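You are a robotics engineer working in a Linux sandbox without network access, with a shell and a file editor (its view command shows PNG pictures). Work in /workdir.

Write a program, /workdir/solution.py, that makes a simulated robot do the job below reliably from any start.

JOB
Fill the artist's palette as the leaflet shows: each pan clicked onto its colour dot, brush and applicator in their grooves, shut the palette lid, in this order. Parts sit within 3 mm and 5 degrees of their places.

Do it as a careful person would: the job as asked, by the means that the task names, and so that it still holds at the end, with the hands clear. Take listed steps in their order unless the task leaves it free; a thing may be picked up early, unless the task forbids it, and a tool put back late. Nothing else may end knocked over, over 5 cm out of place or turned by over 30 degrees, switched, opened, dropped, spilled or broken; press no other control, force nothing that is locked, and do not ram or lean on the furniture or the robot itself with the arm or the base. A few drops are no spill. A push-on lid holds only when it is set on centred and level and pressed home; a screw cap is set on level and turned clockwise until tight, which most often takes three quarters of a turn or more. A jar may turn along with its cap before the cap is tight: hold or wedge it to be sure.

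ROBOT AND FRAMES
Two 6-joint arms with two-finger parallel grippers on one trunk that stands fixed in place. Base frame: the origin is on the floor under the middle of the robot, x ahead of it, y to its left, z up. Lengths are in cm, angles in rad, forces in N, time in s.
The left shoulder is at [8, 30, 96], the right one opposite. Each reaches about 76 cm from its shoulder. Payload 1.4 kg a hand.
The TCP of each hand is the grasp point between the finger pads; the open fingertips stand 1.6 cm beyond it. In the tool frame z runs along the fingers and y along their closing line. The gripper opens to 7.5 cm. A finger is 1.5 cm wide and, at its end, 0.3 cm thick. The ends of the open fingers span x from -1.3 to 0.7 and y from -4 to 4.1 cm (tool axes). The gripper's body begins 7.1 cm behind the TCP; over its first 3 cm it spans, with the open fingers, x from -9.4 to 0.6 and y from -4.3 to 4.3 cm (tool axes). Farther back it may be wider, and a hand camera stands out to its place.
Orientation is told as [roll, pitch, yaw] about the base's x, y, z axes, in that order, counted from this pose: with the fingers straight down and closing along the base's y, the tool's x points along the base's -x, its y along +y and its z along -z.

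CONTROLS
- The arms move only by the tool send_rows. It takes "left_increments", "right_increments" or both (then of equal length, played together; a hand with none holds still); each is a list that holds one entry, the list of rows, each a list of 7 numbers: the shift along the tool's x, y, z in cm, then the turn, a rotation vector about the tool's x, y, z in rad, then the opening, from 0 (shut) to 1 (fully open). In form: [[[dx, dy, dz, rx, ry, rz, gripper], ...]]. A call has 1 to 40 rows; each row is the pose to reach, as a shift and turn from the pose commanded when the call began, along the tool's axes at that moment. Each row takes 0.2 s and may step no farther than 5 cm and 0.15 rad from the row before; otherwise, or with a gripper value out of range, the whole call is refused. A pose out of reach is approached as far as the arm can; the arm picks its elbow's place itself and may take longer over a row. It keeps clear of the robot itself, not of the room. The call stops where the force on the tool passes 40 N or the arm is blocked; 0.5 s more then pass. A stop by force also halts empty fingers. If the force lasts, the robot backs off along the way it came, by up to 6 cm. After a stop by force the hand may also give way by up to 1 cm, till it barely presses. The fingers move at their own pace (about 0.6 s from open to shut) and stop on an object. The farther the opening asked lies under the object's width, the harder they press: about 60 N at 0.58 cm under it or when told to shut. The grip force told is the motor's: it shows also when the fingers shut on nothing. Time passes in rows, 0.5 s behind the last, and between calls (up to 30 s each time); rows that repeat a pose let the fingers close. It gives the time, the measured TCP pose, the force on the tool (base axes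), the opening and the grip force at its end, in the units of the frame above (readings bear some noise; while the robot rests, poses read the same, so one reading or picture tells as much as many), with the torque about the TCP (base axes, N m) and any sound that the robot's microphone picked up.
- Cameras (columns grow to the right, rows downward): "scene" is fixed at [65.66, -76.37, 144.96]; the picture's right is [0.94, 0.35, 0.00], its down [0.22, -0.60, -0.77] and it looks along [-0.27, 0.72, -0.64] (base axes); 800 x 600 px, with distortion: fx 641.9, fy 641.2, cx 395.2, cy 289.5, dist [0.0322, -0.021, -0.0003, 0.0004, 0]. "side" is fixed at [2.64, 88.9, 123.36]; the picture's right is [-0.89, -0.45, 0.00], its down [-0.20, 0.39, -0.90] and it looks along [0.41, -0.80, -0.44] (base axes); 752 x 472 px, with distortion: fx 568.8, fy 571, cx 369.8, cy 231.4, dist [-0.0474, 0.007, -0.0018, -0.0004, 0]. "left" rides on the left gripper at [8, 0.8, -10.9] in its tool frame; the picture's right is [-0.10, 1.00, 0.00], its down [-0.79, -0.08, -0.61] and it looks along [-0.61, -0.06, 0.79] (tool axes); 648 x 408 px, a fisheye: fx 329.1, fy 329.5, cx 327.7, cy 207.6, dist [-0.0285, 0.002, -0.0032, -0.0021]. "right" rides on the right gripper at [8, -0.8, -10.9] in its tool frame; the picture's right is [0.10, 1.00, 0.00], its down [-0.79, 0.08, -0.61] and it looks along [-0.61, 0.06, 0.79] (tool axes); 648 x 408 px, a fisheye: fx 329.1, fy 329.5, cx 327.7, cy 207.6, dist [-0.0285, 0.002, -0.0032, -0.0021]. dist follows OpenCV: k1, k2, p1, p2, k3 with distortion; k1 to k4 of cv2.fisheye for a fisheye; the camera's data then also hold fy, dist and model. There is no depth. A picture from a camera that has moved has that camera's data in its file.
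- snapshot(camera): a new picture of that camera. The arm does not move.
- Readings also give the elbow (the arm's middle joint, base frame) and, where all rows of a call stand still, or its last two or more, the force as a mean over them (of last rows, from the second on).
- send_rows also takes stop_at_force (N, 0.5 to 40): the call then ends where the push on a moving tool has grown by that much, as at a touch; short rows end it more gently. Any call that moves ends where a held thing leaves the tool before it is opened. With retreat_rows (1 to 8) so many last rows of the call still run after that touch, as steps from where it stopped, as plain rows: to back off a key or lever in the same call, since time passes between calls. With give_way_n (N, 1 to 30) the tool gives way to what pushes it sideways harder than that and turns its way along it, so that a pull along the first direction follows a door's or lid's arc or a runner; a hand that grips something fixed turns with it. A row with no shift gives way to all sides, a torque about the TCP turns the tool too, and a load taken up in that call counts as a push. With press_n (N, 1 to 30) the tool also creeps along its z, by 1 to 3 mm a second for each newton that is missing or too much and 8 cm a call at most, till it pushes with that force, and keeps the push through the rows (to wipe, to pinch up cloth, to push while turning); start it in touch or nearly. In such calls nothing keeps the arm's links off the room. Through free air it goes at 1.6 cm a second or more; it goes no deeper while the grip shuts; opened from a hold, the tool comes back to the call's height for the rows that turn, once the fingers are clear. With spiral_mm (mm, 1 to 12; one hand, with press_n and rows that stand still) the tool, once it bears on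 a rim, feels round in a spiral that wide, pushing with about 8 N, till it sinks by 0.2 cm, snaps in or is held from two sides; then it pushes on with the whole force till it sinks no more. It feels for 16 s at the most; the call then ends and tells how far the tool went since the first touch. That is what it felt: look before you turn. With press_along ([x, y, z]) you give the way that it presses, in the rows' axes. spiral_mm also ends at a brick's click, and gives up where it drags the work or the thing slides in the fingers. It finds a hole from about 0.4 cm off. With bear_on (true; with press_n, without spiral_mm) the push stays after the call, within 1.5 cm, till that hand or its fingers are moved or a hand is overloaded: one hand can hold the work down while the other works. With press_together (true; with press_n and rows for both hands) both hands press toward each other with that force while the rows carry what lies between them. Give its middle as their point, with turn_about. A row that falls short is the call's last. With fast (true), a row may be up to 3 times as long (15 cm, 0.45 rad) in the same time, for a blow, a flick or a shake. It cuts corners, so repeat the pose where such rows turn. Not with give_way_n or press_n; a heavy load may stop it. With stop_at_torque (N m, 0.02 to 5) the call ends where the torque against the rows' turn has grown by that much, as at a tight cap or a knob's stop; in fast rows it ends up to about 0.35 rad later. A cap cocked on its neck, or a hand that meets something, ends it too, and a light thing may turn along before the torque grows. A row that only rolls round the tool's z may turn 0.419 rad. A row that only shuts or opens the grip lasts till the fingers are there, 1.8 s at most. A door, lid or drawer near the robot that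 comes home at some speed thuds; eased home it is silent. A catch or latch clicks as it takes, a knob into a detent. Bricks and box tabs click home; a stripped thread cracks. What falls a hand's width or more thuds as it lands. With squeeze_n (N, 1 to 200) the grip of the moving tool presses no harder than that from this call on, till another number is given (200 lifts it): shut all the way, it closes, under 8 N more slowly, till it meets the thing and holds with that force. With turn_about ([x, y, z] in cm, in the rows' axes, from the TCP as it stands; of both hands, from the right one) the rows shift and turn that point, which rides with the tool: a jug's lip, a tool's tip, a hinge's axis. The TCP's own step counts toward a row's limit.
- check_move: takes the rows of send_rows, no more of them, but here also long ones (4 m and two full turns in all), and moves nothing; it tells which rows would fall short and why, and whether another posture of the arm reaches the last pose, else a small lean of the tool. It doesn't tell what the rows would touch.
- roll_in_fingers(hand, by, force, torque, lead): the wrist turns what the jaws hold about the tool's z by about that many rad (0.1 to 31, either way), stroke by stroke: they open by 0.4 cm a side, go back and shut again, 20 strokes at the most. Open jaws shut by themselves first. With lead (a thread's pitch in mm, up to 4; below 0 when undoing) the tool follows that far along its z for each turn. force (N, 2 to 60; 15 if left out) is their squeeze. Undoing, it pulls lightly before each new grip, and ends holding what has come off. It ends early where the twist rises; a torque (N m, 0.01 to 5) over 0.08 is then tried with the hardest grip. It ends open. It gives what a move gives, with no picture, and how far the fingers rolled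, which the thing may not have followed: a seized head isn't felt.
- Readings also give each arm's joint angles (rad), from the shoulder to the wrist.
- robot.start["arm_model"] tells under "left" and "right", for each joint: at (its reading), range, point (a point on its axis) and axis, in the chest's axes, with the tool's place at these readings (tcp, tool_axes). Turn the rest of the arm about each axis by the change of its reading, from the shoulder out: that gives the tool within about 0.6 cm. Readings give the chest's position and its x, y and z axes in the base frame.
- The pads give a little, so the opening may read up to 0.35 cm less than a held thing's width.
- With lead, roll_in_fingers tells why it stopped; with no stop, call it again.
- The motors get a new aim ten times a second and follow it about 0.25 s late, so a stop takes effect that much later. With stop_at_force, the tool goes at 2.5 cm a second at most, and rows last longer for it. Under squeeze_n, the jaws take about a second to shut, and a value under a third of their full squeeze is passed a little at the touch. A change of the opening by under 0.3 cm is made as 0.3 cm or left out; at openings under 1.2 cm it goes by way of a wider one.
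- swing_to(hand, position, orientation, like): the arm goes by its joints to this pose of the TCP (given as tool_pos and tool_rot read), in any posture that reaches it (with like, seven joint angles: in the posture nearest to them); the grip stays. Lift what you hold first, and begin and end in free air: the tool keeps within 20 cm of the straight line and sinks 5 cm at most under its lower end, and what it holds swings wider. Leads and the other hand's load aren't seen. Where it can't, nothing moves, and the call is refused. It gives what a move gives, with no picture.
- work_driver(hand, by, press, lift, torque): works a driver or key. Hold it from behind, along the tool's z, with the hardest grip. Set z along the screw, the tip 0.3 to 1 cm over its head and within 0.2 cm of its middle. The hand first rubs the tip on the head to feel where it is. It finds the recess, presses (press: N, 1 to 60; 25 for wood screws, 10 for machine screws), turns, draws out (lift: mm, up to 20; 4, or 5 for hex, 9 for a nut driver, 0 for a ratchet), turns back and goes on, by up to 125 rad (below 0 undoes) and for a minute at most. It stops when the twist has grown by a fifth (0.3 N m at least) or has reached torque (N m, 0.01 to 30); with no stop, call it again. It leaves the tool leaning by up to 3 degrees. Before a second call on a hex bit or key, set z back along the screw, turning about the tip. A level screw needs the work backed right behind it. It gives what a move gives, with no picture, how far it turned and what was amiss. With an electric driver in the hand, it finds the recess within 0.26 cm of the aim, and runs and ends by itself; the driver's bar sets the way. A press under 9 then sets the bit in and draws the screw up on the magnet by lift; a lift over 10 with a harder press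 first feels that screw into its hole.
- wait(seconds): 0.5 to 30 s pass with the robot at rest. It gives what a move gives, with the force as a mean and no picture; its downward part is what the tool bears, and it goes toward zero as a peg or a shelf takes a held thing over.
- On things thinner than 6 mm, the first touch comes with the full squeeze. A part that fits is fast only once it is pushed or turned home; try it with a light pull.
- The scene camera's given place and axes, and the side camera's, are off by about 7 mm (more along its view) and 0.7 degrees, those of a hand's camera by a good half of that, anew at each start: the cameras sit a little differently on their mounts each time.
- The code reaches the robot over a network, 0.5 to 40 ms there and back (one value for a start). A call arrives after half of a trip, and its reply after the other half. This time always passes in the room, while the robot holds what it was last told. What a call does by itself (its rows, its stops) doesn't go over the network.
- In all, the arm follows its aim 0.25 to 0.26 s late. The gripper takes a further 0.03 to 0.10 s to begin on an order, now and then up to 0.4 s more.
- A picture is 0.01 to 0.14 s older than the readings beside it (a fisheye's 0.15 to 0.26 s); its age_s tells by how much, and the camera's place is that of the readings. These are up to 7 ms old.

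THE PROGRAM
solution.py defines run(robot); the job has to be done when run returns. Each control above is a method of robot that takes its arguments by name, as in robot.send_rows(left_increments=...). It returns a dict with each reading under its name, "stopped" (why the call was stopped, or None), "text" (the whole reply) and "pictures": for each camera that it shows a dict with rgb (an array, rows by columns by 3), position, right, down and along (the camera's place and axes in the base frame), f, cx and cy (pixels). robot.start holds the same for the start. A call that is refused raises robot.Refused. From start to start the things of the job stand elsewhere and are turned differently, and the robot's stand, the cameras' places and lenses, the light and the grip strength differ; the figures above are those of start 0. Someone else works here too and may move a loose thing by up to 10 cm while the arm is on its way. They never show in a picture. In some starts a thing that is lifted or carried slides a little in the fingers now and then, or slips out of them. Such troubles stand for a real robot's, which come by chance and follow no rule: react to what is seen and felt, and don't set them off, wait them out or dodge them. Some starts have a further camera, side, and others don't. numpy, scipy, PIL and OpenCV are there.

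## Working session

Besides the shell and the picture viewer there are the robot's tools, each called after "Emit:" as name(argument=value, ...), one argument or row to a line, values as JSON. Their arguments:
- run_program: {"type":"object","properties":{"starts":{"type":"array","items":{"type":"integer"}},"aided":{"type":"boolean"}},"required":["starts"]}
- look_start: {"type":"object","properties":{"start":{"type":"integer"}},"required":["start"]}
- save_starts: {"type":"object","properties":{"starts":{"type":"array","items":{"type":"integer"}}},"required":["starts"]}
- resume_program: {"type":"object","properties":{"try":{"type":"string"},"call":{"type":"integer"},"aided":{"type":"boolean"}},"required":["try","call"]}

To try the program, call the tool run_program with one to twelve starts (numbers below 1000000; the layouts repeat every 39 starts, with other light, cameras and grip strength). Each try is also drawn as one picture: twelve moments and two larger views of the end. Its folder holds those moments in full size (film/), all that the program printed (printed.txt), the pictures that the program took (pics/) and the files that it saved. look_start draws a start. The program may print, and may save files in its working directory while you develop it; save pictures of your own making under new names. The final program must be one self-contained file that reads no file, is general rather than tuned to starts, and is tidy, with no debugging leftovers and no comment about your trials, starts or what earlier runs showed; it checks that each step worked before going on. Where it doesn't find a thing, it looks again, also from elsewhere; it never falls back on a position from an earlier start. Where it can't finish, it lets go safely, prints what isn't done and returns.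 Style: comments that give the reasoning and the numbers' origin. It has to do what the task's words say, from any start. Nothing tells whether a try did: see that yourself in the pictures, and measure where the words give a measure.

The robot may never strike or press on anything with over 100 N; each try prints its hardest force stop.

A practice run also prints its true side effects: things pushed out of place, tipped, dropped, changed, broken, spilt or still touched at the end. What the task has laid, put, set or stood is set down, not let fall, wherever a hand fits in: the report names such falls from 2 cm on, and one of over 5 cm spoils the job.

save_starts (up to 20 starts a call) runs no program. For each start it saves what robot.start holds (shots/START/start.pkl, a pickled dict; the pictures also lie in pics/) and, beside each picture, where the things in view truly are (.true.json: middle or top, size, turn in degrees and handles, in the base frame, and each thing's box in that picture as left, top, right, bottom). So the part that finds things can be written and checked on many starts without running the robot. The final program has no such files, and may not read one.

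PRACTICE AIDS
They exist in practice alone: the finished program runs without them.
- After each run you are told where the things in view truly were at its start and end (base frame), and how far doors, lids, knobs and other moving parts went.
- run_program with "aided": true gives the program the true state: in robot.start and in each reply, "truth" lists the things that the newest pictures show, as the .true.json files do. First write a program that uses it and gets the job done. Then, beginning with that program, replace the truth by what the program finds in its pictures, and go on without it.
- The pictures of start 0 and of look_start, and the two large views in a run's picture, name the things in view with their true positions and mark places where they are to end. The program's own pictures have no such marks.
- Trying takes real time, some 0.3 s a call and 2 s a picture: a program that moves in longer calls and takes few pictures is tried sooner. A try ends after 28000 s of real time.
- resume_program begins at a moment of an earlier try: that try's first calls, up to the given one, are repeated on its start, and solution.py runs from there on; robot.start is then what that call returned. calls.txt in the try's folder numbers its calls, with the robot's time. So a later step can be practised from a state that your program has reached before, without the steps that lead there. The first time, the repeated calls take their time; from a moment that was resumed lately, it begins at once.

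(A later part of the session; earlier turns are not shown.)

```bash
cd /workdir; cat w/src/f_job.py
```

```text
# --------------------------------------------------------------------- the job

# The palette may stand anywhere on the table before the robot; this is the middle of the search.
SEARCH_MIDDLE, SEARCH_REACH = np.array([45.0, 15.0, 75.4]), 22
CALIBRATION_VIEWS = 10
BAND_CONTRAST = 8   # grey levels; a stick's band shows 20 to 40, the bare groove next to none
RIM_Z = -0.15       # a held part's underside that gets lower than this has entered its well
HOVER = 0.3         # of a held part's underside over the palette while it is lined up


class Job:
    def __init__(self, robot):
        self.robot = robot
        self.parts = [Part(*entry) for entry in LEAFLET]
        self.brush = self.parts[-2]
        self.arms = [Arm(robot, side) for side in BASES]
        self.room = None
        self.working = None             # the arm that is out of its parking place
        self.fixed_cameras = {}         # name: place, axes and colour cast
        self.lost_at = None             # where the hand was at the last setback
        self.troubled = False           # whether a setback has yet to be cleared up
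        self.shut = False

    # ---- getting ready

    def prepare(self):
        self.use(None)
        for arm in self.arms:
            self.swing_to_parking(arm)
        origin, views = self.find_palette(), []
        dev(f"origin {origin}")  #dev
        for arm in self.arms:           # the second arm sets out from what the first has found
            self.room = Room(origin, self.parts, self.arms)
            arm.model = Calibration(arm.side, origin)
            arm.pose = self.parking_pose(arm)
            views += self.calibrate(arm)
            origin = BASES[arm.side] - arm.model.stand()[0]
        origin = np.mean([BASES[arm.side] - arm.model.stand()[0] for arm in self.arms], 0)
        self.room = Room(origin, self.parts, self.arms)
        self.adopt_fixed_cameras(origin)
        leaflet = locate_leaflet(views, self.parts)
        if leaflet:
            self.room.leaflet = leaflet_box(*leaflet)
        self.search(self.parts, views + self.fixed_views())

    @staticmethod
    def parking(arm):
        """High up and turned outward, clear of the other arm and of the scene camera's view."""
        heading = rot(2, 0.85 if arm.side == "left" else -0.85)
        return heading @ [24.0, 0, 4.0], heading @ FINGERS_DOWN

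    def parking_pose(self, arm):
        tcp, axes = self.parking(arm)
        return np.r_[arm.model.stand()[0] + tcp + axes @ TIP, np.arctan2(tcp[1], tcp[0]), 0, 0]

    def swing_to_parking(self, arm):
        """Park an arm without a plan: up over everything, or as far as it goes, then by the robot's own swing."""
        tcp, axes = arm.command
        with suppress(Setback):
            arm.send(inverse(np.r_[tcp[:2], 7.0], axes)[None])
        arm.swing(*self.parking(arm))

    def use(self, arm):
        """Park the arm that was at work, if it is not this one."""
        if self.working not in (None, arm):
            self.working.move(self.room.way(self.working, self.parking_pose(self.working)))
        self.working = arm

    def find_palette(self):
        """The palette's origin in the base frame, to a centimetre or two."""
        def pictures():
            fixed = [name for name in ("scene", "side") if name in self.robot.start["pictures"]]
            for name in fixed:
                yield self.robot.start["pictures"][name]
                yield self.robot.snapshot(camera=name)["pictures"][name]
            for arm, inward in zip(self.arms, (-1, 1)):
                for heading in (0.3, 0.8):
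                    arm.swing(rot(2, inward * heading) @ [20, 0, 6.0], rot(2, inward * heading) @ FINGERS_DOWN)
                    picture = self.robot.snapshot(camera=arm.side)["pictures"][arm.side]
                    arm.swing(*self.parking(arm))
                    yield picture

        for picture in pictures():
            view, score = search_palette(as_told(picture, SEARCH_MIDDLE), self.parts, SEARCH_REACH, [0], [0])
            dev(f"palette score {score:.2f}")  #dev
            if score > 0.55:
                return picture["position"] - view.position
        raise Setback("no camera shows the palette")

    def adopt_fixed_cameras(self, origin):
        """Place the fixed cameras that show the palette by it, which takes out most of their error."""
        for name in ("scene", "side"):
            if name in self.robot.start["pictures"]:
                picture = self.robot.snapshot(camera=name)["pictures"][name]
                view, score = search_palette(as_told(picture, origin), self.parts, 4, [0], [0])
                if score > 0.5:
                    self.fixed_cameras[name] = view.position, view.axes, colour_cast(view)

    def fixed_views(self):
        return [View(balanced(self.robot.snapshot(camera=name)["pictures"][name], cast), position, axes)
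                for name, (position, axes, cast) in self.fixed_cameras.items()]

    def lookouts(self, arm, targets, margin, lean=0.0):
        """Random free poses, and how sharply each would show targets that face up, or lean toward the robot."""
        radius, heading, z, turn, tilt = RANDOM.uniform(
            [18, -1.5, 4, -1.6, lean - 0.35], [60, 1.5, 20, 1.6, lean + 0.7], (4000, 5)).T
        base = arm.model.stand()[0]
        poses = np.stack([base[0] + radius * np.cos(heading), base[1] + radius * np.sin(heading), z,
                          heading + turn, tilt, 0 * z], -1)
        poses = poses[within(TABLE, poses, 3)]
        poses = poses[self.room.clearance(arm, poses, FULL_OPENING) > margin]
        blank = arm.view(self.robot.start["pictures"][arm.side], arm.q, FULL_OPENING)
        views = (View(blank.picture, *arm.model.camera(q), blank.hidden) for q in arm.model.joints(poses))
        return poses, np.array([self.sharpness(view, targets, rot(1, -lean) @ UP) for view in views])

    def sharpness(self, view, points, normal=UP):
        """Pixels per cm with which a view shows points; the lid's frame and pane halve their worth."""
        shown = view.shows(view.project(points)) & (unit(view.position - points) @ normal > 0.4)
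        shown &= ~self.room.hides(view.position, points)
        return shown * sharpness(view, points, normal) / (1 + hidden_by(lid_box(self.room.lid), view.position, points))

    def look_from(self, arm, pose, margin=0.9):
        """The view from a pose; None if no way leads there."""
        self.use(arm)
        arm.opening = FULL_OPENING
        try:
            way = self.room.way(arm, raised(pose, 1.2), margin)
        except Setback:
            return None
        arm.settle(pose, way)
        return arm.look()

    def fix_camera(self, view):
        """The view as the palette alone places it, and the covariance; by a wide search if need be, else None."""
        _, step, covariance, share = fit_palette(view, self.parts, np.array([0.5, 0.03]), (8, 5, 3, 2, 2))
        if share < 0.65:
            view, _ = search_palette(view, self.parts, 5, (-1.5, 0, 1.5), np.radians([-6, -3, 0, 3, 6]))
            view = fit_palette(view, self.parts, np.array([1, 0.06]), (10, 8, 5, 3, 2))[0]
            _, step, covariance, share = fit_palette(view, self.parts, np.array([1, 0.06]), (3, 2, 2))
        return (view.moved(step), covariance) if share >= 0.65 else None

    def corrected(self, view):
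        """A calibrated view, corrected by the palette's edges if they show.

        It is mostly within a millimetre or two, but several times that where a gear's play has changed sides.
        """
        fits = [fit_palette(view, self.parts, np.array(spread), reaches)
                for spread, reaches in (((0.15, 0.003), (4, 3, 2, 2)), ((0.3, 0.006), (16, 10, 6, 4, 3, 2, 2)))]
        fixed, _, _, share = fits[int(fits[1][3] > fits[0][3] + 0.05)]
        dev(f"  palette share {fits[0][3]:.2f} {fits[1][3]:.2f}", 1 + (share > 0.55))  #dev
        return fixed if share > 0.45 else view

    def calibrate(self, arm):
        """Look at the palette in very different postures. Gives the views, for the search for parts."""
        wells = np.array([part.home[:3] for part in self.parts])
        poses, sharp = self.lookouts(arm, wells, 2.5)
        worth = np.minimum(sharp, 9).mean(1)
        poses = poses[worth > 0.6 * np.sort(worth)[-20]]
        postures = arm.model.joints(poses) * [2, 1.5, 1.5, 1, 1, 0.6]
        novelty = np.full(len(poses), 9.0)
        taken = []
        for _ in range(3 * CALIBRATION_VIEWS):
            # The first moves may be off by 4 cm, so they keep that far from everything.
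            margin = max(1.5, 5.0 - 1.2 * len(arm.model.fixes))
            room = self.room.clearance(arm, poses, FULL_OPENING)
            slant = 0 if taken else np.abs(poses[:, 4])         # the very first look is an upright one
            best = np.argmax(np.where(room > margin, novelty, 0) + 0.01 * room - 0.3 * slant)
            novelty = np.minimum(novelty, np.linalg.norm(postures - postures[best], axis=1))
            view = self.look_from(arm, poses[best], margin)
            if view is None:
                continue
            taken.append((view.picture, arm.q, arm.gap))
            fix = self.fix_camera(view)
            if fix:
                dev(f"  cal {arm.side} {poses[best]} off {fix[0].position - view.position} {np.degrees(turn_vector(fix[0].axes @ view.axes.T))}")  #dev
                arm.model.add(arm.q, *fix)
                arm.pose = arm.actual()
            if len(arm.model.fixes) == CALIBRATION_VIEWS:
                break
        else:
            raise Setback(f"the {arm.side} camera does not show the palette clearly")
        tips = locate_fingertips([View(picture, *arm.model.mount()) for picture, _, _ in taken], FULL_OPENING)
        if tips is None:
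            raise Setback(f"the {arm.side} camera does not show the fingertips")
        arm.model.tips = taken[0][0], tips
        arm.model.fit()
        dev_model(arm)  #dev
        arm.cast = np.median([colour_cast(arm.view(*shot)) for shot in taken], 0)
        return [arm.view(*shot) for shot in taken]

    # ---- finding parts

    def sightings(self, view, area=TABLE, strays=()):
        """The loose parts that a view shows on the table, and the strays among them on the palette."""
        found = find_parts(view, [part for part in self.parts if not part.done], area)
        if strays:
            found += find_parts(view, strays, FIXTURE, on_palette=True)
        for sighting in found:
            # The fixed cameras are placed to 7 mm only, so a hand's camera has the better word.
            sighting.quality *= 1 if view.picture["model"] == "fisheye" else 0.45
        return [s for s in found if not self.room.hides(view.position, s.place[:3] + UP)
                and all(distance_to(p.kind.body, p.home, s.place) > -0.6 for p in self.parts
                        if p.done and p.kind is s.kind and mismatch(s.tone, p, s.shade) < 3.5)]

    def note(self, sightings, last_places, wanted):
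        """Update the parts' places. One that isn't wanted is moved only on the word of a good sighting."""
        named = name_sightings(sightings, last_places)
        for part, sighting in named.items():
            if part in wanted or sighting.quality > 5:
                part.place = sighting.place
        return named

    def search(self, wanted, views, near=None):
        """Find these parts: in the given views, then from wherever most of the unseen table shows."""
        cells = grid(np.add(TABLE, [2, -9, 2, -2]), TABLE_Z + 1, 3.0).reshape(-1, 3)
        unseen = np.ones(len(cells))
        if near is not None:
            apart = np.linalg.norm((cells - near[:3])[:, :2], axis=1)
            unseen = 0.02 + np.exp(-0.5 * (apart / 8) ** 2) + 5 * (apart < 3)
        last_places = {part: part.place for part in self.parts if not part.done}
        strays = wanted if near is not None and within(FIXTURE, near, 12) else ()
        found, options = [], None

        def chance(sharp):
            return np.clip((sharp - 2.5) / 5, 0, 0.7)

        for looks in range(16):
            for view in views:
                found += self.sightings(view, strays=strays)
                unseen *= 1 - chance(self.sharpness(view, cells)) * (view.picture["model"] == "fisheye")
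            named = self.note(found, last_places, wanted)
            missing = [part for part in wanted if part not in named or named[part].quality < 3.5 - 0.5 * looks]
            dev(f"search: missing {[(p.name, p in named) for p in missing]} unseen {unseen.sum():.0f}")  #dev
            if not missing:
                break
            if looks == 0:
                for part in missing:
                    if part in named:       # glimpsed: a closer look is due
                        unseen += 10 * (np.linalg.norm(cells - part.place[:3], axis=1) < 3)
                options = {arm: self.lookouts(arm, cells, 1.5) for arm in self.room.free_arms()}
            gains = {arm: chance(sharp) @ unseen * (1.2 if arm is self.working else 1)
                     for arm, (_, sharp) in options.items()}
            arm = max(gains, key=lambda a: gains[a].max())
            poses, sharp = options[arm]
            views = list(filter(None, [self.look_from(arm, poses[gains[arm].argmax()])]))
            sharp[gains[arm].argmax()] = 0
            if looks % 5 == 1:
                views += self.fixed_views()
        for part in wanted:
            if part not in named:
                part.place = None
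        dev_parts(self)  #dev

    def spot(self, arm, part):
        """Look for a part under the hand, and farther if it is gone. Gives how far off it lay."""
        view, before = arm.look(), part.place
        x, y = before[:2]
        last_places = {other: other.place for other in self.parts if not other.done}
        # Whatever has been put beside it is noted too, so that the fingers keep clear of it.
        found = self.sightings(view, (x - 9, x + 9, y - 9, y + 9))
        found += filter(None, [confirm(view, part, before, expected=True)])
        if part not in self.note(found, last_places, [part]):
            dev(f"  spot: {part.name} not there {part.vouched}")  #dev
            if part.vouched:
                return 0.0
            self.search([part], [view], before)
            part.vouched = part.place is not None and np.linalg.norm((part.place - before)[:2]) < 0.6
            return np.inf
        period = 2 * np.pi if part.kind is BRUSH else np.pi
        part.place[3] = before[3] + (0 if part.kind.body.round else wrap(part.place[3] - before[3], period))
        # A flat view tells range poorly: a millimetre in the hand's height shows as four. So a small
        # shift is taken along the line of sight to where it is least, with height known twice as well.
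        shift, sight = (part.place - before)[:3], part.place[:3] + part.kind.height * UP - view.position
        if np.linalg.norm(shift) < 1:
            part.place[:3] -= sight * (shift @ (sight * [1, 1, 4])) / (sight @ (sight * [1, 1, 4]))
< truncated lines 276-395 >
...h():
            low, high = raised(start, 0.05), lifted(start)
            arm.settle(low, self.room.way(arm, high), rise=high[2] - low[2], tolerance=0.4)
            self.check_grip(arm, BRUSH.body.width)
            dev_shot(arm)  #dev
            part.place = part.place + np.r_[shift - RAKE_GAP * unit(shift), 0]
            stroke = line(low, low + np.r_[shift, 0, 0, 0], 0.4)
            arm.move([*stroke, stroke[-1], stroke[-1]])
            dev(f"  raked, tip off {(arm.actual() - arm.pose)[:3]}")  #dev
            dev_shot(arm)  #dev
            dev(f"  brush {DEV['truth'].get('palette brush')}")  #dev
            arm.move([*stroke[::-2], *line(low, high, 0.8)])

        if not last:
            return self.carry(self.brush, arm, pick, start, False)
        dev(f"{part.name}: {arm.side} rakes {start} by {shift[:2]} lid {np.degrees(self.room.lid):.0f}")  #dev
        before = part.place
        self.search([part], [], before)         # a close look comes first, lest the brush land on it
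        if part.place is not None and np.linalg.norm((part.place - before)[:2]) < 0.5:
            self.carry(self.brush, arm, pick, pick, False, push)
            expected = part.place  #dev
            self.search([part], [], part.place)
            dev(f"  part off {None if part.place is None else part.place - expected}")  #dev

    def carry(self, part, arm, pick, drop, home, errand=None):
        """Take a part with the pose pick and set it down with the pose drop, on the table or at home."""
        kind, planned, turn = part.kind, part.place, pick[3] - part.place[3]
        width, skew = float(grip_width(kind, turn)), 0 if kind.body.round else wrap(turn, np.pi / 2)
        dev(f"{part.name}: {arm.side} {pick[:2].round()} tilt {np.degrees(pick[4]):.0f} skew {skew:.2f} to {'home' if home else drop[:2]} t={arm.clock:.0f}")  #dev
        self.use(arm)
        arm.opening = open_for(width, skew)
        arm.settle(lifted(pick, -0.6), self.room.way(arm, lifted(pick)), rise=0.6)
        if self.spot(arm, part) > 1.0:
            return
        pick = carried(pick, planned, part.place)
        if self.room.clearance(arm, raised(pick, np.array([0, 1.2])), arm.opening, part).min() < -0.35:
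            return                      # something now lies where a finger was to go
        if not (home or within(FIXTURE, planned)):      # with no well to enter, a deeper grip is the surer one
            pick, drop = raised(pick, -0.2), raised(drop, -0.2)
        arm.settle(pick, rise=1.6, tolerance=0.15, lever=2)
        arm.grip(0)
        part.vouched = False
        self.check_grip(arm, width, skew)
        # The pads centre the part and square it to their faces; along them it stays where it lay.
        miss = (arm.actual() - pick)[:3] @ rot(2, pick[3]) * [1, 0, 1]
        dev(f"  gripped gap {arm.gap} miss {miss}", 2)  #dev
        held, part.place = part.place + [0, 0, 0, skew], None
        arm.load = load_points(kind, held, pick)
        laid, drop = carried(held, pick, drop), drop + np.r_[rot(2, drop[3]) @ miss, 0, 0, 0]
        arm.move(line(pick, lifted(pick, 0.4), 0.8))
        if errand:
            errand()
        lift = WELL_DEPTH + HOVER if home else 0.4
        arm.settle(raised(drop, lift), self.room.way(arm, lifted(drop)),
                   rise=max(0.8, TRAVEL_Z - drop[2] - lift), tolerance=0.3 if home else np.inf)
        if home:
            return self.seat(arm, part, drop, width)
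        self.check_grip(arm, width, skew)
        arm.move(line(arm.pose, raised(drop, -0.4 if within(FIXTURE, held) else -0.15), 0.2))
        self.release(arm, open_for(width, skew))
        part.place = np.r_[laid[:2], TABLE_Z, laid[3]]

    def check_grip(self, arm, width, skew=0.0):
        # The pads give by up to 0.35 cm.
        if not width - 0.45 < arm.gap < width + 0.25 + 2 * abs(skew):
            raise Setback(f"the fingers are {arm.gap:.1f} cm apart, not {width:.1f}")

    def release(self, arm, opening):
        arm.load = np.zeros((0, 3))
        arm.grip(opening)
        arm.move(line(arm.pose, raised(arm.pose, max(0.5, TRAVEL_Z + 0.5 - arm.pose[2])), 0.6))

    def seat(self, arm, part, pose, width):
        """Put a held part into its well, for which this is the pose, and press it home."""
        arm.heard = ""
        try:
            self.insert(arm, part, (part.home, pose), width)
            self.release(arm, width + 0.9)
            if not (part.kind.pan and "snap" in arm.heard):
                self.press_home(arm, part, pose)
        finally:
            # Whatever else happened, a pan that has snapped is never gripped again: it would lift the palette.
            part.done |= part.kind.pan and "snap" in arm.heard
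            if part.done:
                part.place = part.home

    def look_round(self, arm, part, place):
        """The hand's view and pose as the palette shows them, leaving aside what a part at this place covers."""
        view, pose = arm.look(), arm.actual()
        rims = View(view.picture, view.position, view.axes, view.hidden.copy())
        rims.hide(np.concatenate([put(part.kind.body.outline(0.8, 0.3)[0], place, z) for z in (0, part.kind.height)]))
        fixed = self.corrected(rims)
        turn = fixed.axes @ view.axes.T
        pose[:4] = *(fixed.position + turn @ (pose[:3] - view.position)), pose[3] + turn_vector(turn)[2]
        return View(view.picture, fixed.position, fixed.axes, view.hidden), pose

    def see_held(self, arm, part, hold, bearing=False):
        """A hold is a part's place and the hand's pose that goes with it. Gives the present one, as seen.

        One picture can't tell near and high from far and low, unless the part is bearing on the well's rim.
        """
        view, pose = self.look_round(arm, part, carried(*hold, arm.actual()))
        expected, spread = carried(*hold, pose), (0.25, 0.25, 0.06, 0.01)
        dev(f"  bearing at {expected[2]:.2f} {dev_truth(part, expected)}", 1 + (expected[2] < -0.25)) if bearing else 0  #dev
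        if bearing and expected[2] > RIM_Z:
            expected[2], spread = 0.0, (0.3, 0.3, 0.01, 0.01)
        if part.kind.pan:
            place, share = fit_part(view, part, expected, spread, (10, 6, 3, 2, 2))
            closing = pose_axes(pose)[:, 1]     # along this line the pads centre it better than a picture can
            place[:3] -= closing * ((place - expected)[:3] @ closing)
        else:
            place, share = slide_stick(view, part, expected, 2.0)
        if share < (0.3 if part.kind.pan else BAND_CONTRAST):
            place = expected
        dev(f"  held at {(place - part.home) * [1, 1, 1, 57.3 * (part.kind.lever > 0)]} share {share:.2f} inhand {np.r_[(place - expected)[:3] @ rot(2, pose[3]), 57.3 * (place - expected)[3]]} model {(pose - arm.actual())[:3]} {dev_truth(part, place)}", 1 + (share > 0.25 and np.linalg.norm(place - expected) < 0.3 and not (bearing and expected[2] == 0)))  #dev
        dev_held(arm, part, expected, place, place)  #dev
        return place, pose

    def insert(self, arm, part, hold, width):
        """Line a held part up with its well in pictures that show both, and lower it till it is seen to enter."""
        lever, hover = part.kind.lever, part.home + [0, 0, WELL_DEPTH + HOVER, 0]
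        tries = 0
        for looks in range(12):
            self.check_grip(arm, width)
            hold, reached = self.see_held(arm, part, hold), arm.actual()
            # The rims lead in by half a millimetre more than the wells' own room.
            if np.linalg.norm((hover - hold[0]) * [1, 1, 0, lever]) < 0.06 + 0.015 * looks or looks == 11:
                arm.move(line(arm.pose, raised(arm.pose, part.home[2] - hold[0][2] - 0.1), 0.2))
                with arm.pushing(4):
                    hold, reached = self.see_held(arm, part, hold, bearing=True), arm.actual()
                tries += 1
                # A part that is gripped low down is let go when the fingertips meet the plate.
                tips = hold[1][2] - TIP_CORNER * abs(np.sin(reached[4]))
                if hold[0][2] < RIM_Z or tips < 0.1 or tries == 3 or looks == 11:
                    return
            goal = hover if lever else np.r_[hover[:3], hold[0][3]]
            arm.settle(carried(reached, hold[0], goal), tolerance=0.05, lever=lever)

    def press_home(self, arm, part, pose):
        """See that a part lies at its well, then press it down with the shut fingertips."""
        kind = part.kind
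        view, _ = self.look_round(arm, part, part.home + [0, 0, 0.3, 0])
        start = part.home + [0, 0, 0.1 * kind.pan, 0]           # a pan stands on its catch till it is pressed
        place, share = fit_part(view, part, start, (0.3, 0.3, 0.02, 0.03), (8, 5, 3, 2))
        error = np.linalg.norm((place - part.home) * [1, 1, 0, kind.lever])
        dev(f"  released after {sum(h['name'] == part.name for h in DEV['held'])}: err {place - start} share {share:.2f} {dev_truth(part, place)}", 1 + (error < 0.15 and share > 0.3))  #dev
        part.place, part.vouched = np.r_[place[:2], ON_PALETTE_Z, place[3]], True
        # Pressed, a pan finds its way in from several millimetres off.
        if error > (0.8 if kind.pan else 0.35):
            raise Setback(f"it lies {error:.1f} cm off its well")
        if not kind.pan and slide_stick(view, part, part.home, 0.6)[1] < BAND_CONTRAST:
            part.place = None
            raise Setback("it does not show in its groove")
        top = part.home[2] + kind.height + TIP_CORNER * abs(np.sin(pose[4]))
        arm.opening = 0
        arm.settle(raised(pose, top + 0.5 - pose[2]), rise=1.2)
        arm.move(line(arm.pose, raised(arm.pose, -0.55), 0.2))
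        if kind.pan:
            # Most pans snap at 16 N, but the joints' friction may take half of a push.
            for force in (16, 23, 30, 36):
                with arm.pushing(force):
                    dev(f"  push {force} heard {arm.heard}", 1 + (force <= 16))  #dev
                    if "snap" in arm.heard:
                        break
        else:
            with arm.pushing(7):
                proud = self.look_round(arm, part, part.home)[1][2] - top
                dev(f"  stick proud {proud:.2f} {dev_truth(part, part.home)}")  #dev
            part.done = proud < 0.15    # with one end on the rim it holds the fingertips 0.25 higher
        arm.move(line(arm.pose, lifted(arm.pose, 0.5), 0.8))
        if not (part.done or "snap" in arm.heard):
            raise Setback("it has not gone home")

    # ---- the lid

    def lead_lid(self, goal, arms):
        """Lead the lid toward an angle with one stroke. Gives the arm, still at the lid, and its poses."""
        stroke = self.room.lid_stroke(arms, goal)
        if stroke is None:
            raise Setback("no hand reaches the lid")
        arm, reached, poses = stroke
        dev(f"lid {np.degrees(self.room.lid):.0f} to {np.degrees(reached):.0f}: {arm.side} {poses[0]}")  #dev
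        self.use(arm)
        arm.opening = CAGE
        arm.move(self.room.way(arm, backed_off(poses[0], 5)))
        arm.move([*line(arm.pose, poses[0], 0.8), poses[0], *poses, *[poses[-1]] * 3])
        self.room.lid = reached
        dev_shot(arm)  #dev
        return arm, poses

    def leave_lid(self, arm):
        """Draw the fingers off the lid's edge, and see where it has got to."""
        arm.move(line(arm.pose, backed_off(arm.pose, 5), 0.3))
        self.see_lid(arm)

    def see_lid(self, arm):
        """Find the lid's angle; if the clasp does not show, look where it should be and where it may have fallen."""
        views = [arm.look(), *self.fixed_views()]
        for angle in (self.room.lid, self.room.lid, 0, LID_OPEN, np.pi / 2, None):
            seen = locate_lid(views)
            if seen is not None:
                self.room.lid = LID_OPEN if seen > LID_OPEN - 0.1 else max(seen, 0)
                return
            if angle is not None:
                views += filter(None, [self.look_from(arm, self.clasp_lookout(arm, angle), 2)])
        raise Setback("no camera shows the lid's clasp")

    def clasp_lookout(self, arm, angle):
        """A pose that shows the clasp at this angle from across its arc; 7 pixels a cm are enough."""
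        clasp = on_lid(CLASP + np.outer([-5, 0, 5], [0, 1, 0]), angle)
        poses, sharp = self.lookouts(arm, clasp, 3, min(angle, 0.6))
        along_arc = unit(arm.model.eyes(poses) - clasp[1]) @ rot(1, angle) @ UP
        return poses[np.argmax(np.minimum(sharp.min(1), 7) * (1 - along_arc ** 2))]

    def swing_lid(self, goal):
        """Stand the lid at an angle that the hinge holds, or lay it back on its stop."""
        for strokes in range(1, 7):
            if self.room.lid < LID_STAYS[-1] / 2:
                raise Setback("the lid has fallen shut")
            if abs(goal - self.room.lid) < 0.1 or min(goal, self.room.lid) > LID_WIDE:
                return
            # The lid trails the middle between the fingers by 1 to 8 degrees, so they go beyond.
            beyond = 0.06 * min(strokes, 3) * np.sign(goal - self.room.lid)
            self.leave_lid(self.lead_lid(min(goal + beyond, LID_OPEN), self.arms)[0])
        raise Setback("the lid does not follow the fingers")

    def arrange_lid(self, room):
        """Take the lid toward the state that it has in that room."""
        if self.room.helper:
            self.lift_lid()
        elif room.helper:
            self.swing_lid(LID_START)
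            self.room.helper, self.room.stroke = self.lead_lid(LID_LOW, [room.helper])
            self.working = None
        else:
            self.swing_lid(room.lid)

    def lift_lid(self):
        """If a hand bears the lid, let it go back up the way it came."""
        arm, stroke = self.room.helper, self.room.stroke
        if arm:
            self.use(arm)
            self.room.lid, self.room.helper = LID_START, None
            arm.move([*stroke[::-1], *[stroke[0]] * 3])
            self.leave_lid(arm)

    def shut_lid(self):
        """Lower the lid on a finger, and draw that out when it is all but down."""
        def lower():
            if self.room.lid > LID_STAYS[-1] / 2:
                self.swing_lid(min(self.room.lid, LID_STAYS[-1]))
                self.leave_lid(self.lead_lid(0.05, self.arms)[0])
            else:
                self.see_lid(self.working or self.arms[0])

        for _ in range(4):
            self.shut = self.attempt("lid", lower) and self.room.lid < 0.07
            if self.shut:
                return
        raise Setback("the lid is not seen to be shut")

    # ---- the whole

    def work(self):
        if not any(self.attempt("getting ready", self.prepare) for _ in range(3)):
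            raise Setback("the arms are not calibrated")
        self.fill_palette()
        self.shut_lid()

    def withdraw(self):
        """Leave the lid standing by itself and the hands parked."""
        if self.room:
            self.lift_lid()
            self.use(None)
```

```bash
cd /workdir; sed -n 274,400p w/src/f_job.py; echo ------; sed -n '/def withdraw/,$p' w/src/f_job.py
```

```text
        if np.linalg.norm(shift) < 1:
            part.place[:3] -= sight * (shift @ (sight * [1, 1, 4])) / (sight @ (sight * [1, 1, 4]))
        dev(f"  spot moved {part.place - before} {dev_truth(part, part.place)}", 1 + (np.linalg.norm(part.place - before) < 0.5))  #dev
        return np.linalg.norm((part.place - before) * [1, 1, 0, part.kind.lever])

    # ---- moving parts

    def attempt(self, what, step):
        """Clear up after the last setback, then take a step. Gives whether it went well."""
        try:
            self.recover()
            step()
            return True
        except (Setback, self.robot.Refused, ValueError) as setback:    # the last from a choice among none
            print(f"{what}: {setback}")
            dev(f"SETBACK {what}: {setback} {traceback.format_exc() if isinstance(setback, ValueError) else ''}")  #dev
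            self.troubled = True
            return False

    def fill_palette(self):
        """All pans, then the brush, then the applicator. A pan that fails gets a second turn after the others."""
        pans, sticks = self.parts[:-2], self.parts[-2:]
        for pan in pans * 2:
            self.fill(pan)
        for _ in range(3):
            for stick in sticks:
                if all(part.done for part in self.parts[:self.parts.index(stick)]):
                    self.fill(stick)
            if not all(part.done for part in self.parts):
                break
            if self.attempt("last look", lambda: self.inspect(sticks)):
                return
        raise Setback("the palette is not full")

    def fill(self, part):
        """Bring one part into its well, starting over from where it lies after each setback."""
        setbacks = 0
        for steps in range(30):
            if part.done or setbacks == 6:
                break
            self.room.whim = 0.7 * (setbacks + steps // 8)
            setbacks += not self.attempt(part.name, lambda: self.advance(part))

    def inspect(self, sticks):
        """No snap holds the sticks, so see that they still lie in their grooves."""
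        arm = self.working or self.arms[0]
        poses, sharp = self.lookouts(arm, np.array([stick.home[:3] for stick in sticks]), 2)
        view = self.look_from(arm, poses[sharp.min(1).argmax()]) or arm.look()
        view = self.corrected(view)
        for stick in sticks:
            place, contrast = slide_stick(view, stick, stick.home, 2.0)
            dev(f"inspect {stick.name} {place - stick.home} {contrast:.1f}")  #dev
            if contrast < BAND_CONTRAST or np.linalg.norm(place - stick.home) > 0.6:
                stick.done, stick.place, self.lost_at = False, None, stick.home
                raise Setback(f"the {stick.name} does not show in its groove")

    def advance(self, part):
        """Do the next thing that brings a part nearer to its well."""
        if part.place is None:
            self.search([part], [], self.lost_at)
        if part.place is None:
            raise Setback("it is nowhere to be seen")
        for room, push in self.approaches():
            plan = room.rake(part, self.brush, *push) if push else room.next_leg(part)
            if plan and (room.lid, room.helper) != (self.room.lid, self.room.helper):
                return self.arrange_lid(room)
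            if plan:
                self.room.stretching = room.stretching
                return self.rake(part, *plan) if push else self.carry(part, *plan)
        self.search([part], [], part.place)     # a poor view may have misplaced it
        raise Setback("it lies out of reach")

    def approaches(self):
        """Ways to get at a part, the surest first: the room's state, and for a push its margin and if part way will do.

        A part may lie behind the lid or too far out. A grip is surer than a push,
        and the less the lid has to be moved for either, the better.
        """
        def stretched(rooms):
            return [room.stretched() for room in rooms]

        now, grip, push = self.room, [None], [(False,)]
        now.stretching = False
        standing = [now] + [now.with_lid(lid) for lid in LID_STAYS if lid < now.lid - 0.1]
        yield from product([now.opened(), *standing], grip)
        if now.whim < 1:                # after two setbacks, pushes get their turn first
            yield from product(stretched(standing), grip)
        yield from product(standing, push)
        strokes = {arm: now.with_lid(LID_START).lid_stroke([arm], LID_LOW) for arm in self.arms if not now.helper}
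        borne = [now.with_lid(stroke[1], arm, stroke[2]) for arm, stroke in strokes.items() if stroke]
        yield from product(borne, grip)
        yield from product(borne, push)
        for way in (grip, push, [(True,)]):
            yield from product(stretched(borne + standing), way)

    def recover(self):
        """After a setback, set down what is still held, right where the hand is, and park the arm.

        Each move goes as far as it can, since whatever stopped the arm may still be in its way.
        """
        arm, troubled, self.troubled = self.working, self.troubled, False
        if not troubled or arm is None:
            return
        self.lost_at = arm.pose = arm.actual()
        if len(arm.load) and arm.gap > 0.5:
            corners = arm.pose[:3] + (arm.load - TIP) @ pose_axes(arm.pose).T
            floor = 0 if within(FIXTURE, corners).any() else TABLE_Z
            with suppress(Setback):
                arm.move(line(arm.pose, raised(arm.pose, min(0, floor - corners[:, 2].min())), 0.4))
        with suppress(Setback):
            self.release(arm, min(FULL_OPENING, arm.gap + 1))
        with suppress(Setback):
            self.use(None)
        self.swing_to_parking(arm)
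        arm.pose, self.working = self.parking_pose(arm), None
        if self.room.lid < LID_WIDE and not self.room.helper:   # off its stop, the lid gives way to any touch
            with suppress(Setback):
                self.see_lid(arm)

    def rake(self, part, arm, pick, start, last, shift):
        """Do the brush's next leg; on the last, push a far part with it and lay it back."""
        def push():
            low, high = raised(start, 0.05), lifted(start)
            arm.settle(low, self.room.way(arm, high), rise=high[2] - low[2], tolerance=0.4)
            self.check_grip(arm, BRUSH.body.width)
            dev_shot(arm)  #dev
            part.place = part.place + np.r_[shift - RAKE_GAP * unit(shift), 0]
------
    def withdraw(self):
        """Leave the lid standing by itself and the hands parked."""
        if self.room:
            self.lift_lid()
            self.use(None)
```

```bash
cd /workdir; diff w/src_043/e_plan.py w/src/e_plan.py; diff w/src_043/f_job.py w/src/f_job.py; cat w/p20.py
```

```text
9c9,10
< RAKE_GAP = 0.8      # between the finger and the part as it comes down behind it
---
> RAKE_GAP = 1.0      # between the brush and a far part as it comes down behind it
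> RAKE_HOLD = 3.5     # how far short of its usual grip the brush is held for that: 2 cm from its end
11a13
> BESIDE_LID = np.array([(4, FIXTURE[3] + 5), (4, FIXTURE[2] - 5)])      # easy places for the left and the right arm
244c246
<         """Each free arm's grips on a part, and whether they are rough ones; None if there are none.
---
>         """Each free arm's grips on a part; None if there are none.
254c256
<                 return grips, bool(skew or short)
---
>                 return grips
267,268c269,270
<     def next_leg(self, part):
<         """The best next move toward a part's well: arm, pick pose, the pose that sets it down, and if that is home.
---
>     def next_leg(self, part, goals=None, short=0.0):
>         """The best next move toward a part's well: arm, pick pose, the pose that sets it down, and if it is the last.
271a274
>         With goals, the last move ends in one of those grips instead, which hold it so far short.
278c281
<                 options.append(((pick_costs + costs)[index], arm, picks[index], drops[index], ends is homes))
---
>                 options.append(((pick_costs + costs)[index], arm, picks[index], drops[index], ends is goals))
281c284,287
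<         here, rough = self.picks(part, part.place) or (None, False)
---
>         def last_picks(place):
>             return {arm: last.grips(arm, part, place, short=short) for arm in goals}
> 
>         here = self.picks(part, part.place)
284,286c290,292
<         opened = self.opened()
<         homes = {arm: opened.grips(arm, part, part.home) for arm in self.arms}
<         cost, *leg = best(here, homes)
---
>         last = self if goals else self.opened()
>         goals = goals or {arm: last.grips(arm, part, part.home) for arm in self.arms}
>         cost, *leg = best(last_picks(part.place), goals)
288c294
<         if rough or within(FIXTURE, part.place) or self is not opened:
---
>         if within(FIXTURE, part.place) or self is not last:
290c296
<         # A second leg is worth it only if it makes the work at the well clearly easier.
---
>         # A second leg is worth it only if it makes the work at the end clearly easier.
292c298
<         least = detour + 1 + sum(min(costs.min() for _, costs in grips.values()) for grips in (here, homes))
---
>         least = detour + 1 + sum(min(costs.min() for _, costs in grips.values()) for grips in (here, goals))
296,297c302,303
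<             retakes = {arm: opened.grips(arm, part, spot) for arm in self.arms}
<             drops = retakes if self is opened else {arm: self.grips(arm, part, spot) for arm in here}
---
>             retakes = last_picks(spot)
>             drops = retakes if self is last and not short else {arm: self.grips(arm, part, spot) for arm in here}
299c305
<             total = first + detour + best(retakes, homes)[0]
---
>             total = first + detour + best(retakes, goals)[0]
311,313c317,319
<     def slides_free(self, part, places):
<         """At which places a part would lie clear of the nest, the leaflet and the other parts."""
<         points = places[..., None, :3] + put(part.kind.body.outline(0.8)[0], part.place * [0, 0, 0, 1])
---
>     def slides_free(self, part, place, way):
>         """How many cm, up to 12, a part can slide from a place clear of the nest, the leaflet and the other parts."""
>         points = put(part.kind.body.outline(0.8)[0], place) + np.arange(13)[:, None, None] * way
319c325,346
<         return room >= np.minimum(0.5, room[..., :1] - 0.05)
---
>         return np.cumprod(room >= np.clip(room[0] - 0.05, -0.2, 0.5)).sum() - 1
> 
>     def pushes(self, part, brush):
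>         """All straight pushes on a part with the side of the brush's head: shift, arm, and its grips at the outset."""
>         outline = put(part.kind.body.outline()[0], part.place) - part.place[:3]
>         others = copy(self)
>         others.parts = [other for other in self.parts if other not in (part, brush)]
>         for yaw, side in product(np.arange(-2, 2, 0.15), (-1, 1)):
>             along, way = rot(2, yaw)[:, 0], side * rot(2, yaw)[:, 1]
>             # The head passes 2 cm beyond the part's middle, lest the part roll off its end.
>             behind = np.max(-outline @ way) + BRUSH.body.width / 2 + RAKE_GAP
>             place = np.r_[part.place[:3] - behind * way - (BRUSH.body.length / 2 - 2) * along, yaw]
>             free = min(others.slides_free(brush, place, way), others.slides_free(part, part.place, way))
>             for arm in self.free_arms():
>                 poses, costs = self.grips(arm, brush, place, short=RAKE_HOLD)
>                 costs[:, 1] = np.inf                    # these are turned toward the handle
>                 for length in range(1, free + 1):
>                     moved = poses + np.r_[length * way, 0, 0, 0]
>                     costs = np.where(others.clearance(arm, moved, BRUSH.body.width, brush) > 0.3, costs, np.inf)
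>                     if np.isinf(costs).all():
>                         break
>                     yield length * way, arm, (poses, costs)
321,322c348,349
<     def rake(self, part, margin, partway):
<         """Arm and poses that push a part, with the shut fingers, to where it can be gripped.
---
>     def rake(self, part, brush, partway):
>         """The brush's next leg toward a push that brings a part to where it can be gripped, and that push's shift.
324,325c351
<         They may come at any slant, which reaches farther and lower than a grip does.
<         With partway, a push that only brings it nearer to the arm or to the palette's side will do.
---
>         With partway, a push that only brings it nearer to an arm or to the palette's side will do.
327,351c353,360
<         starts, ways = raking_poses(part, RANDOM.uniform([-2.1, 0, -2.4], [2.1, 1.25, 2.4], (90000, 3)))
<         lengths = np.arange(7.0)[:, None]
<         pushes = {}                     # the best for each arm, direction and length
<         for arm in self.free_arms():
<             fit = np.flatnonzero(self.clearance(arm, starts, 0) > 0)[:600]
<             poses = starts[fit, None] + lengths * np.pad(ways[fit], ((0, 0), (0, 3)))[:, None]
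<             shifts = np.maximum(lengths - RAKE_GAP, 0) * ways[fit, None]
<             low, high = (self.clearance(arm, raised(poses, z), 0, part) for z in (0, 1.2))
<             room = np.minimum.accumulate(np.where((low > 0) & self.slides_free(part, part.place[:3] + shifts),
<                                                   high, -9), 1)
<             worth = room.clip(0, 1) - poses[..., 4]
<             for i, length in sorted(np.argwhere(room[:, 3:] > margin) + [0, 3], key=lambda at: worth[tuple(at)]):
<                 direction = round(np.arctan2(ways[fit[i], 1], ways[fit[i], 0]) / 0.3)
<                 pushes[arm, direction, length] = arm, self.facing(arm, poses[i, :length + 1]), shifts[i, length]
<         for arm, poses, shift in sorted(pushes.values(), key=lambda push: len(push[1])):
<             # It must be within reach also if it stays 1 cm behind.
<             if all(self.picks(part, part.place + np.r_[shift - behind * unit(shift), 0]) for behind in (1, 0)):
<                 return arm, poses
< 
<         def gain(push):
<             arm, _, shift = push
<             side = np.array([4, FIXTURE[3] + 5] if arm.side == "left" else [4, FIXTURE[2] - 5])
<             ends = part.place[:2] + np.outer([0, 1], shift[:2])
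<             too_far = np.maximum(np.linalg.norm(ends - arm.model.stand()[0][:2], axis=1), GRIP_REACH)
<             return (np.linalg.norm(ends - side, axis=1) + 3 * too_far) @ [1, -1]
---
>         def in_reach(shift):            # also if it stays 1.5 cm behind
>             ends = [part.place + np.r_[shift - (RAKE_GAP + behind) * unit(shift), 0] for behind in (1.5, 0)]
>             return any(all(room.picks(part, end) for end in ends) for room in rooms)
> 
>         def remoteness(shift):
>             place, bases = (part.place[:3] + shift)[:2], np.array([arm.model.stand()[0][:2] for arm in self.arms])
>             too_far = np.maximum(np.linalg.norm(place - bases, axis=1), GRIP_REACH)
>             return np.min(np.linalg.norm(place - BESIDE_LID, axis=1) + 3 * too_far)
353,354c362,370
<         push = max(pushes.values(), key=gain, default=None)
<         return push[:2] if partway and push and gain(push) > 1.2 else None
---
>         if brush is part or brush.done or brush.place is None:
>             return None
>         rooms = [self, self.with_lid(LID_STAYS[-1])]
>         pushes = sorted(self.pushes(part, brush), key=lambda push: remoteness(push[0]))
>         for shift, arm, grips in pushes[:8]:
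>             if in_reach(shift) or partway and remoteness(shift) < remoteness(0) - 3:
>                 leg = self.next_leg(brush, {arm: grips}, RAKE_HOLD)
>                 if leg:
>                     return *leg, shift
407,429d422
< 
< 
< def raking_poses(part, angles):
<     """Poses, for these hand angles, with a flat of the shut fingers behind a part; and the ways they push.
< 
<     The flats are the two sides and the straight edge, each between two of the fingers' four long edges.
<     """
<     edges = finger_pieces(0)[[[0], [0], [4], [4]], [[1, 5], [2, 6], [2, 6], [1, 5]]] - TIP
<     flats = np.arange(len(angles)) % 3
<     poses = np.pad(angles, ((0, 0), (3, 0)))
<     axes = pose_axes(poses)
<     normals = np.einsum("nij,nj->ni", axes, np.array([[0, 1, 0], [0, -1, 0], [1, 0, 0]])[flats])
<     ways = unit(normals * [1, 1, 0])
<     # The lowest corner passes 3 mm over the table; the flat meets the part just under its top.
<     poses[:, 2] = TABLE_Z + 0.3 - (axes[:, 2] @ edges[:, 0].T).min(1)
<     tips, backs = np.einsum("nij,nekj->knei", axes, edges[np.array([[0, 1], [2, 3], [3, 0]])[flats]])
<     rise = TABLE_Z + part.kind.height - 0.2 - poses[:, 2, None, None] - tips[..., 2:]
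<     touch = np.mean(tips + np.clip(rise / (backs - tips)[..., 2:], 0, 1) * (backs - tips), 1)
<     behind = np.max(-ways @ (put(part.kind.body.outline()[0], part.place) - part.place[:3]).T, 1) + RAKE_GAP
<     poses[:, :2] = (part.place[:3] - behind[:, None] * ways - touch)[:, :2]
<     # A flat that faces up would get under the part, and one within 30 degrees of the table would ride over it.
<     upright = (normals[:, 2] < 0.3) & (normals[:, 2] > -0.87)
<     return poses[upright], ways[upright]
14a15
>         self.brush = self.parts[-2]
336c337
<             plan = room.rake(part, *push) if push else room.next_leg(part)
---
>             plan = room.rake(part, self.brush, *push) if push else room.next_leg(part)
354c355
<         now, grip, push = self.room, [None], [(0.6, False)]
---
>         now, grip, push = self.room, [None], [(False,)]
365c366
<         for way in (grip, push, [(0.4, True)], [(0.1, True)]):
---
>         for way in (grip, push, [(True,)]):
392,394c393,410
<     def rake(self, part, arm, poses):
<         """Push a part along the table. A close look comes first, lest the finger land on its rim."""
<         dev(f"{part.name}: {arm.side} rakes {poses[0]} by {(poses[-1] - poses[0])[:2]} lid {np.degrees(self.room.lid):.0f}")  #dev
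---
>     def rake(self, part, arm, pick, start, last, shift):
>         """Do the brush's next leg; on the last, push a far part with it and lay it back."""
>         def push():
>             low, high = raised(start, 0.05), lifted(start)
>             arm.settle(low, self.room.way(arm, high), rise=high[2] - low[2], tolerance=0.4)
>             self.check_grip(arm, BRUSH.body.width)
>             dev_shot(arm)  #dev
>             part.place = part.place + np.r_[shift - RAKE_GAP * unit(shift), 0]
>             stroke = line(low, low + np.r_[shift, 0, 0, 0], 0.4)
>             arm.move([*stroke, stroke[-1], stroke[-1]])
>             dev(f"  raked, tip off {(arm.actual() - arm.pose)[:3]}")  #dev
>             dev_shot(arm)  #dev
>             dev(f"  brush {DEV['truth'].get('palette brush')}")  #dev
>             arm.move([*stroke[::-2], *line(low, high, 0.8)])
> 
>         if not last:
>             return self.carry(self.brush, arm, pick, start, False)
>         dev(f"{part.name}: {arm.side} rakes {start} by {shift[:2]} lid {np.degrees(self.room.lid):.0f}")  #dev
396,411c412,417
<         self.search([part], [], before)
<         if part.place is None or np.linalg.norm((part.place - before)[:2]) > 0.4:
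<             return
<         self.use(arm)
<         arm.opening = 0
<         arm.settle(poses[0], self.room.way(arm, raised(poses[0], 1.5)), rise=1.5, tolerance=0.2)
<         dev_shot(arm)  #dev
<         back = poses[-1] + 0.6 * (poses[0] - poses[1])
<         part.place = part.place + np.r_[poses[-1, :3] - poses[1, :3], 0]
<         arm.move([*line(poses[0], poses[-1], 0.3), poses[-1], poses[-1]])
<         dev(f"  raked, tip off {(arm.actual() - arm.pose)[:3]}")  #dev
<         dev_shot(arm)  #dev
<         arm.move([back, *line(back, raised(back, 1.5), 0.5)])
<         expected = part.place  #dev
<         self.search([part], [], part.place)
<         dev(f"  part off {None if part.place is None else part.place - expected}")  #dev
---
>         self.search([part], [], before)         # a close look comes first, lest the brush land on it
>         if part.place is not None and np.linalg.norm((part.place - before)[:2]) < 0.5:
>             self.carry(self.brush, arm, pick, pick, False, push)
>             expected = part.place  #dev
>             self.search([part], [], part.place)
>             dev(f"  part off {None if part.place is None else part.place - expected}")  #dev
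413c419
<     def carry(self, part, arm, pick, drop, home):
---
>     def carry(self, part, arm, pick, drop, home, errand=None):
438a445,446
>         if errand:
>             errand()
from off import *
from multiprocessing import Pool
def sim(st,bb=0.,moved=None,only=False,N=4):
    o,parts,room,arms=world(st)
    for a in arms: a.model.x[3]=bb/23; a.model.x[6]=bb
    J=Job.__new__(Job); J.room=room; J.arms=arms; J.parts=parts; J.brush=parts[-2]; txt=[]; t0=time.time()
    if moved: parts[moved[0]].place[:2]=moved[1]
    def carry(part,arm,pick,drop,home):
        if home: part.done=True; part.place=part.home; return
        skew=0 if part.kind.body.round else wrap(pick[3]-part.place[3],np.pi/2)
        txt.append(f'{part.name[:2]}:{arm.side[0]}{np.degrees(pick[4]):.0f}')
        part.place=carried(part.place+[0,0,0,skew],pick,drop)
    def slide(part,arm,*a):
        if len(a)==1: poses=a[0]; txt.append(f'[{part.name} {part.place[:2].round()} {arm.side[0]} rake {(poses[-1]-poses[1])[:2].round()}]'); part.place=part.place+np.r_[(poses[-1]-poses[1])[:3],0]; return
        pick,start,last,shift=a
        if not last: return carry(J.brush,arm,pick,start,False)
        txt.append(f'[{part.name} {part.place[:2].round()} {arm.side[0]} rake {shift[:2].round()} {np.degrees(start[3:5]).round()}]'); part.place=part.place+np.r_[shift-RAKE_GAP*unit(shift),0]
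    def arrange(r):
        room.lid,room.helper,room.stroke=r.lid,r.helper,r.stroke; txt.append(f'LID{np.degrees(r.lid):.0f}'+(r.helper.side[0] if r.helper else ''))
    J.carry,J.rake,J.arrange_lid=carry,slide,arrange; J.search=lambda *a:0
    for i,p in enumerate(parts):
        sb=0
        if only and i!=moved[0]:
            if i<moved[0]: p.place=p.home; p.done=True
            continue
        for steps in range(30):
            if p.place is None or p.done: break
            room.whim=0.7*(sb+steps//8)
            try: J.advance(p)
            except Setback as s:
                sb+=1; txt.append('x')
                if sb==N: txt.append(f'FAIL {p.name} {p.place[:2].round()} {min(np.linalg.norm((p.place[:3]-a.model.stand()[0])[:2]) for a in arms):.1f}'); break
        else: txt.append(f'LOOP {p.name}')
        p.place=p.home; p.done=True
    return f'{st} b{bb} {time.time()-t0:.0f}s '+' '.join(txt)
def job(a): return sim(*a)
if __name__=='__main__':
    for t in Pool(2).imap(job,eval(sys.argv[1])): print(t,flush=True)
```

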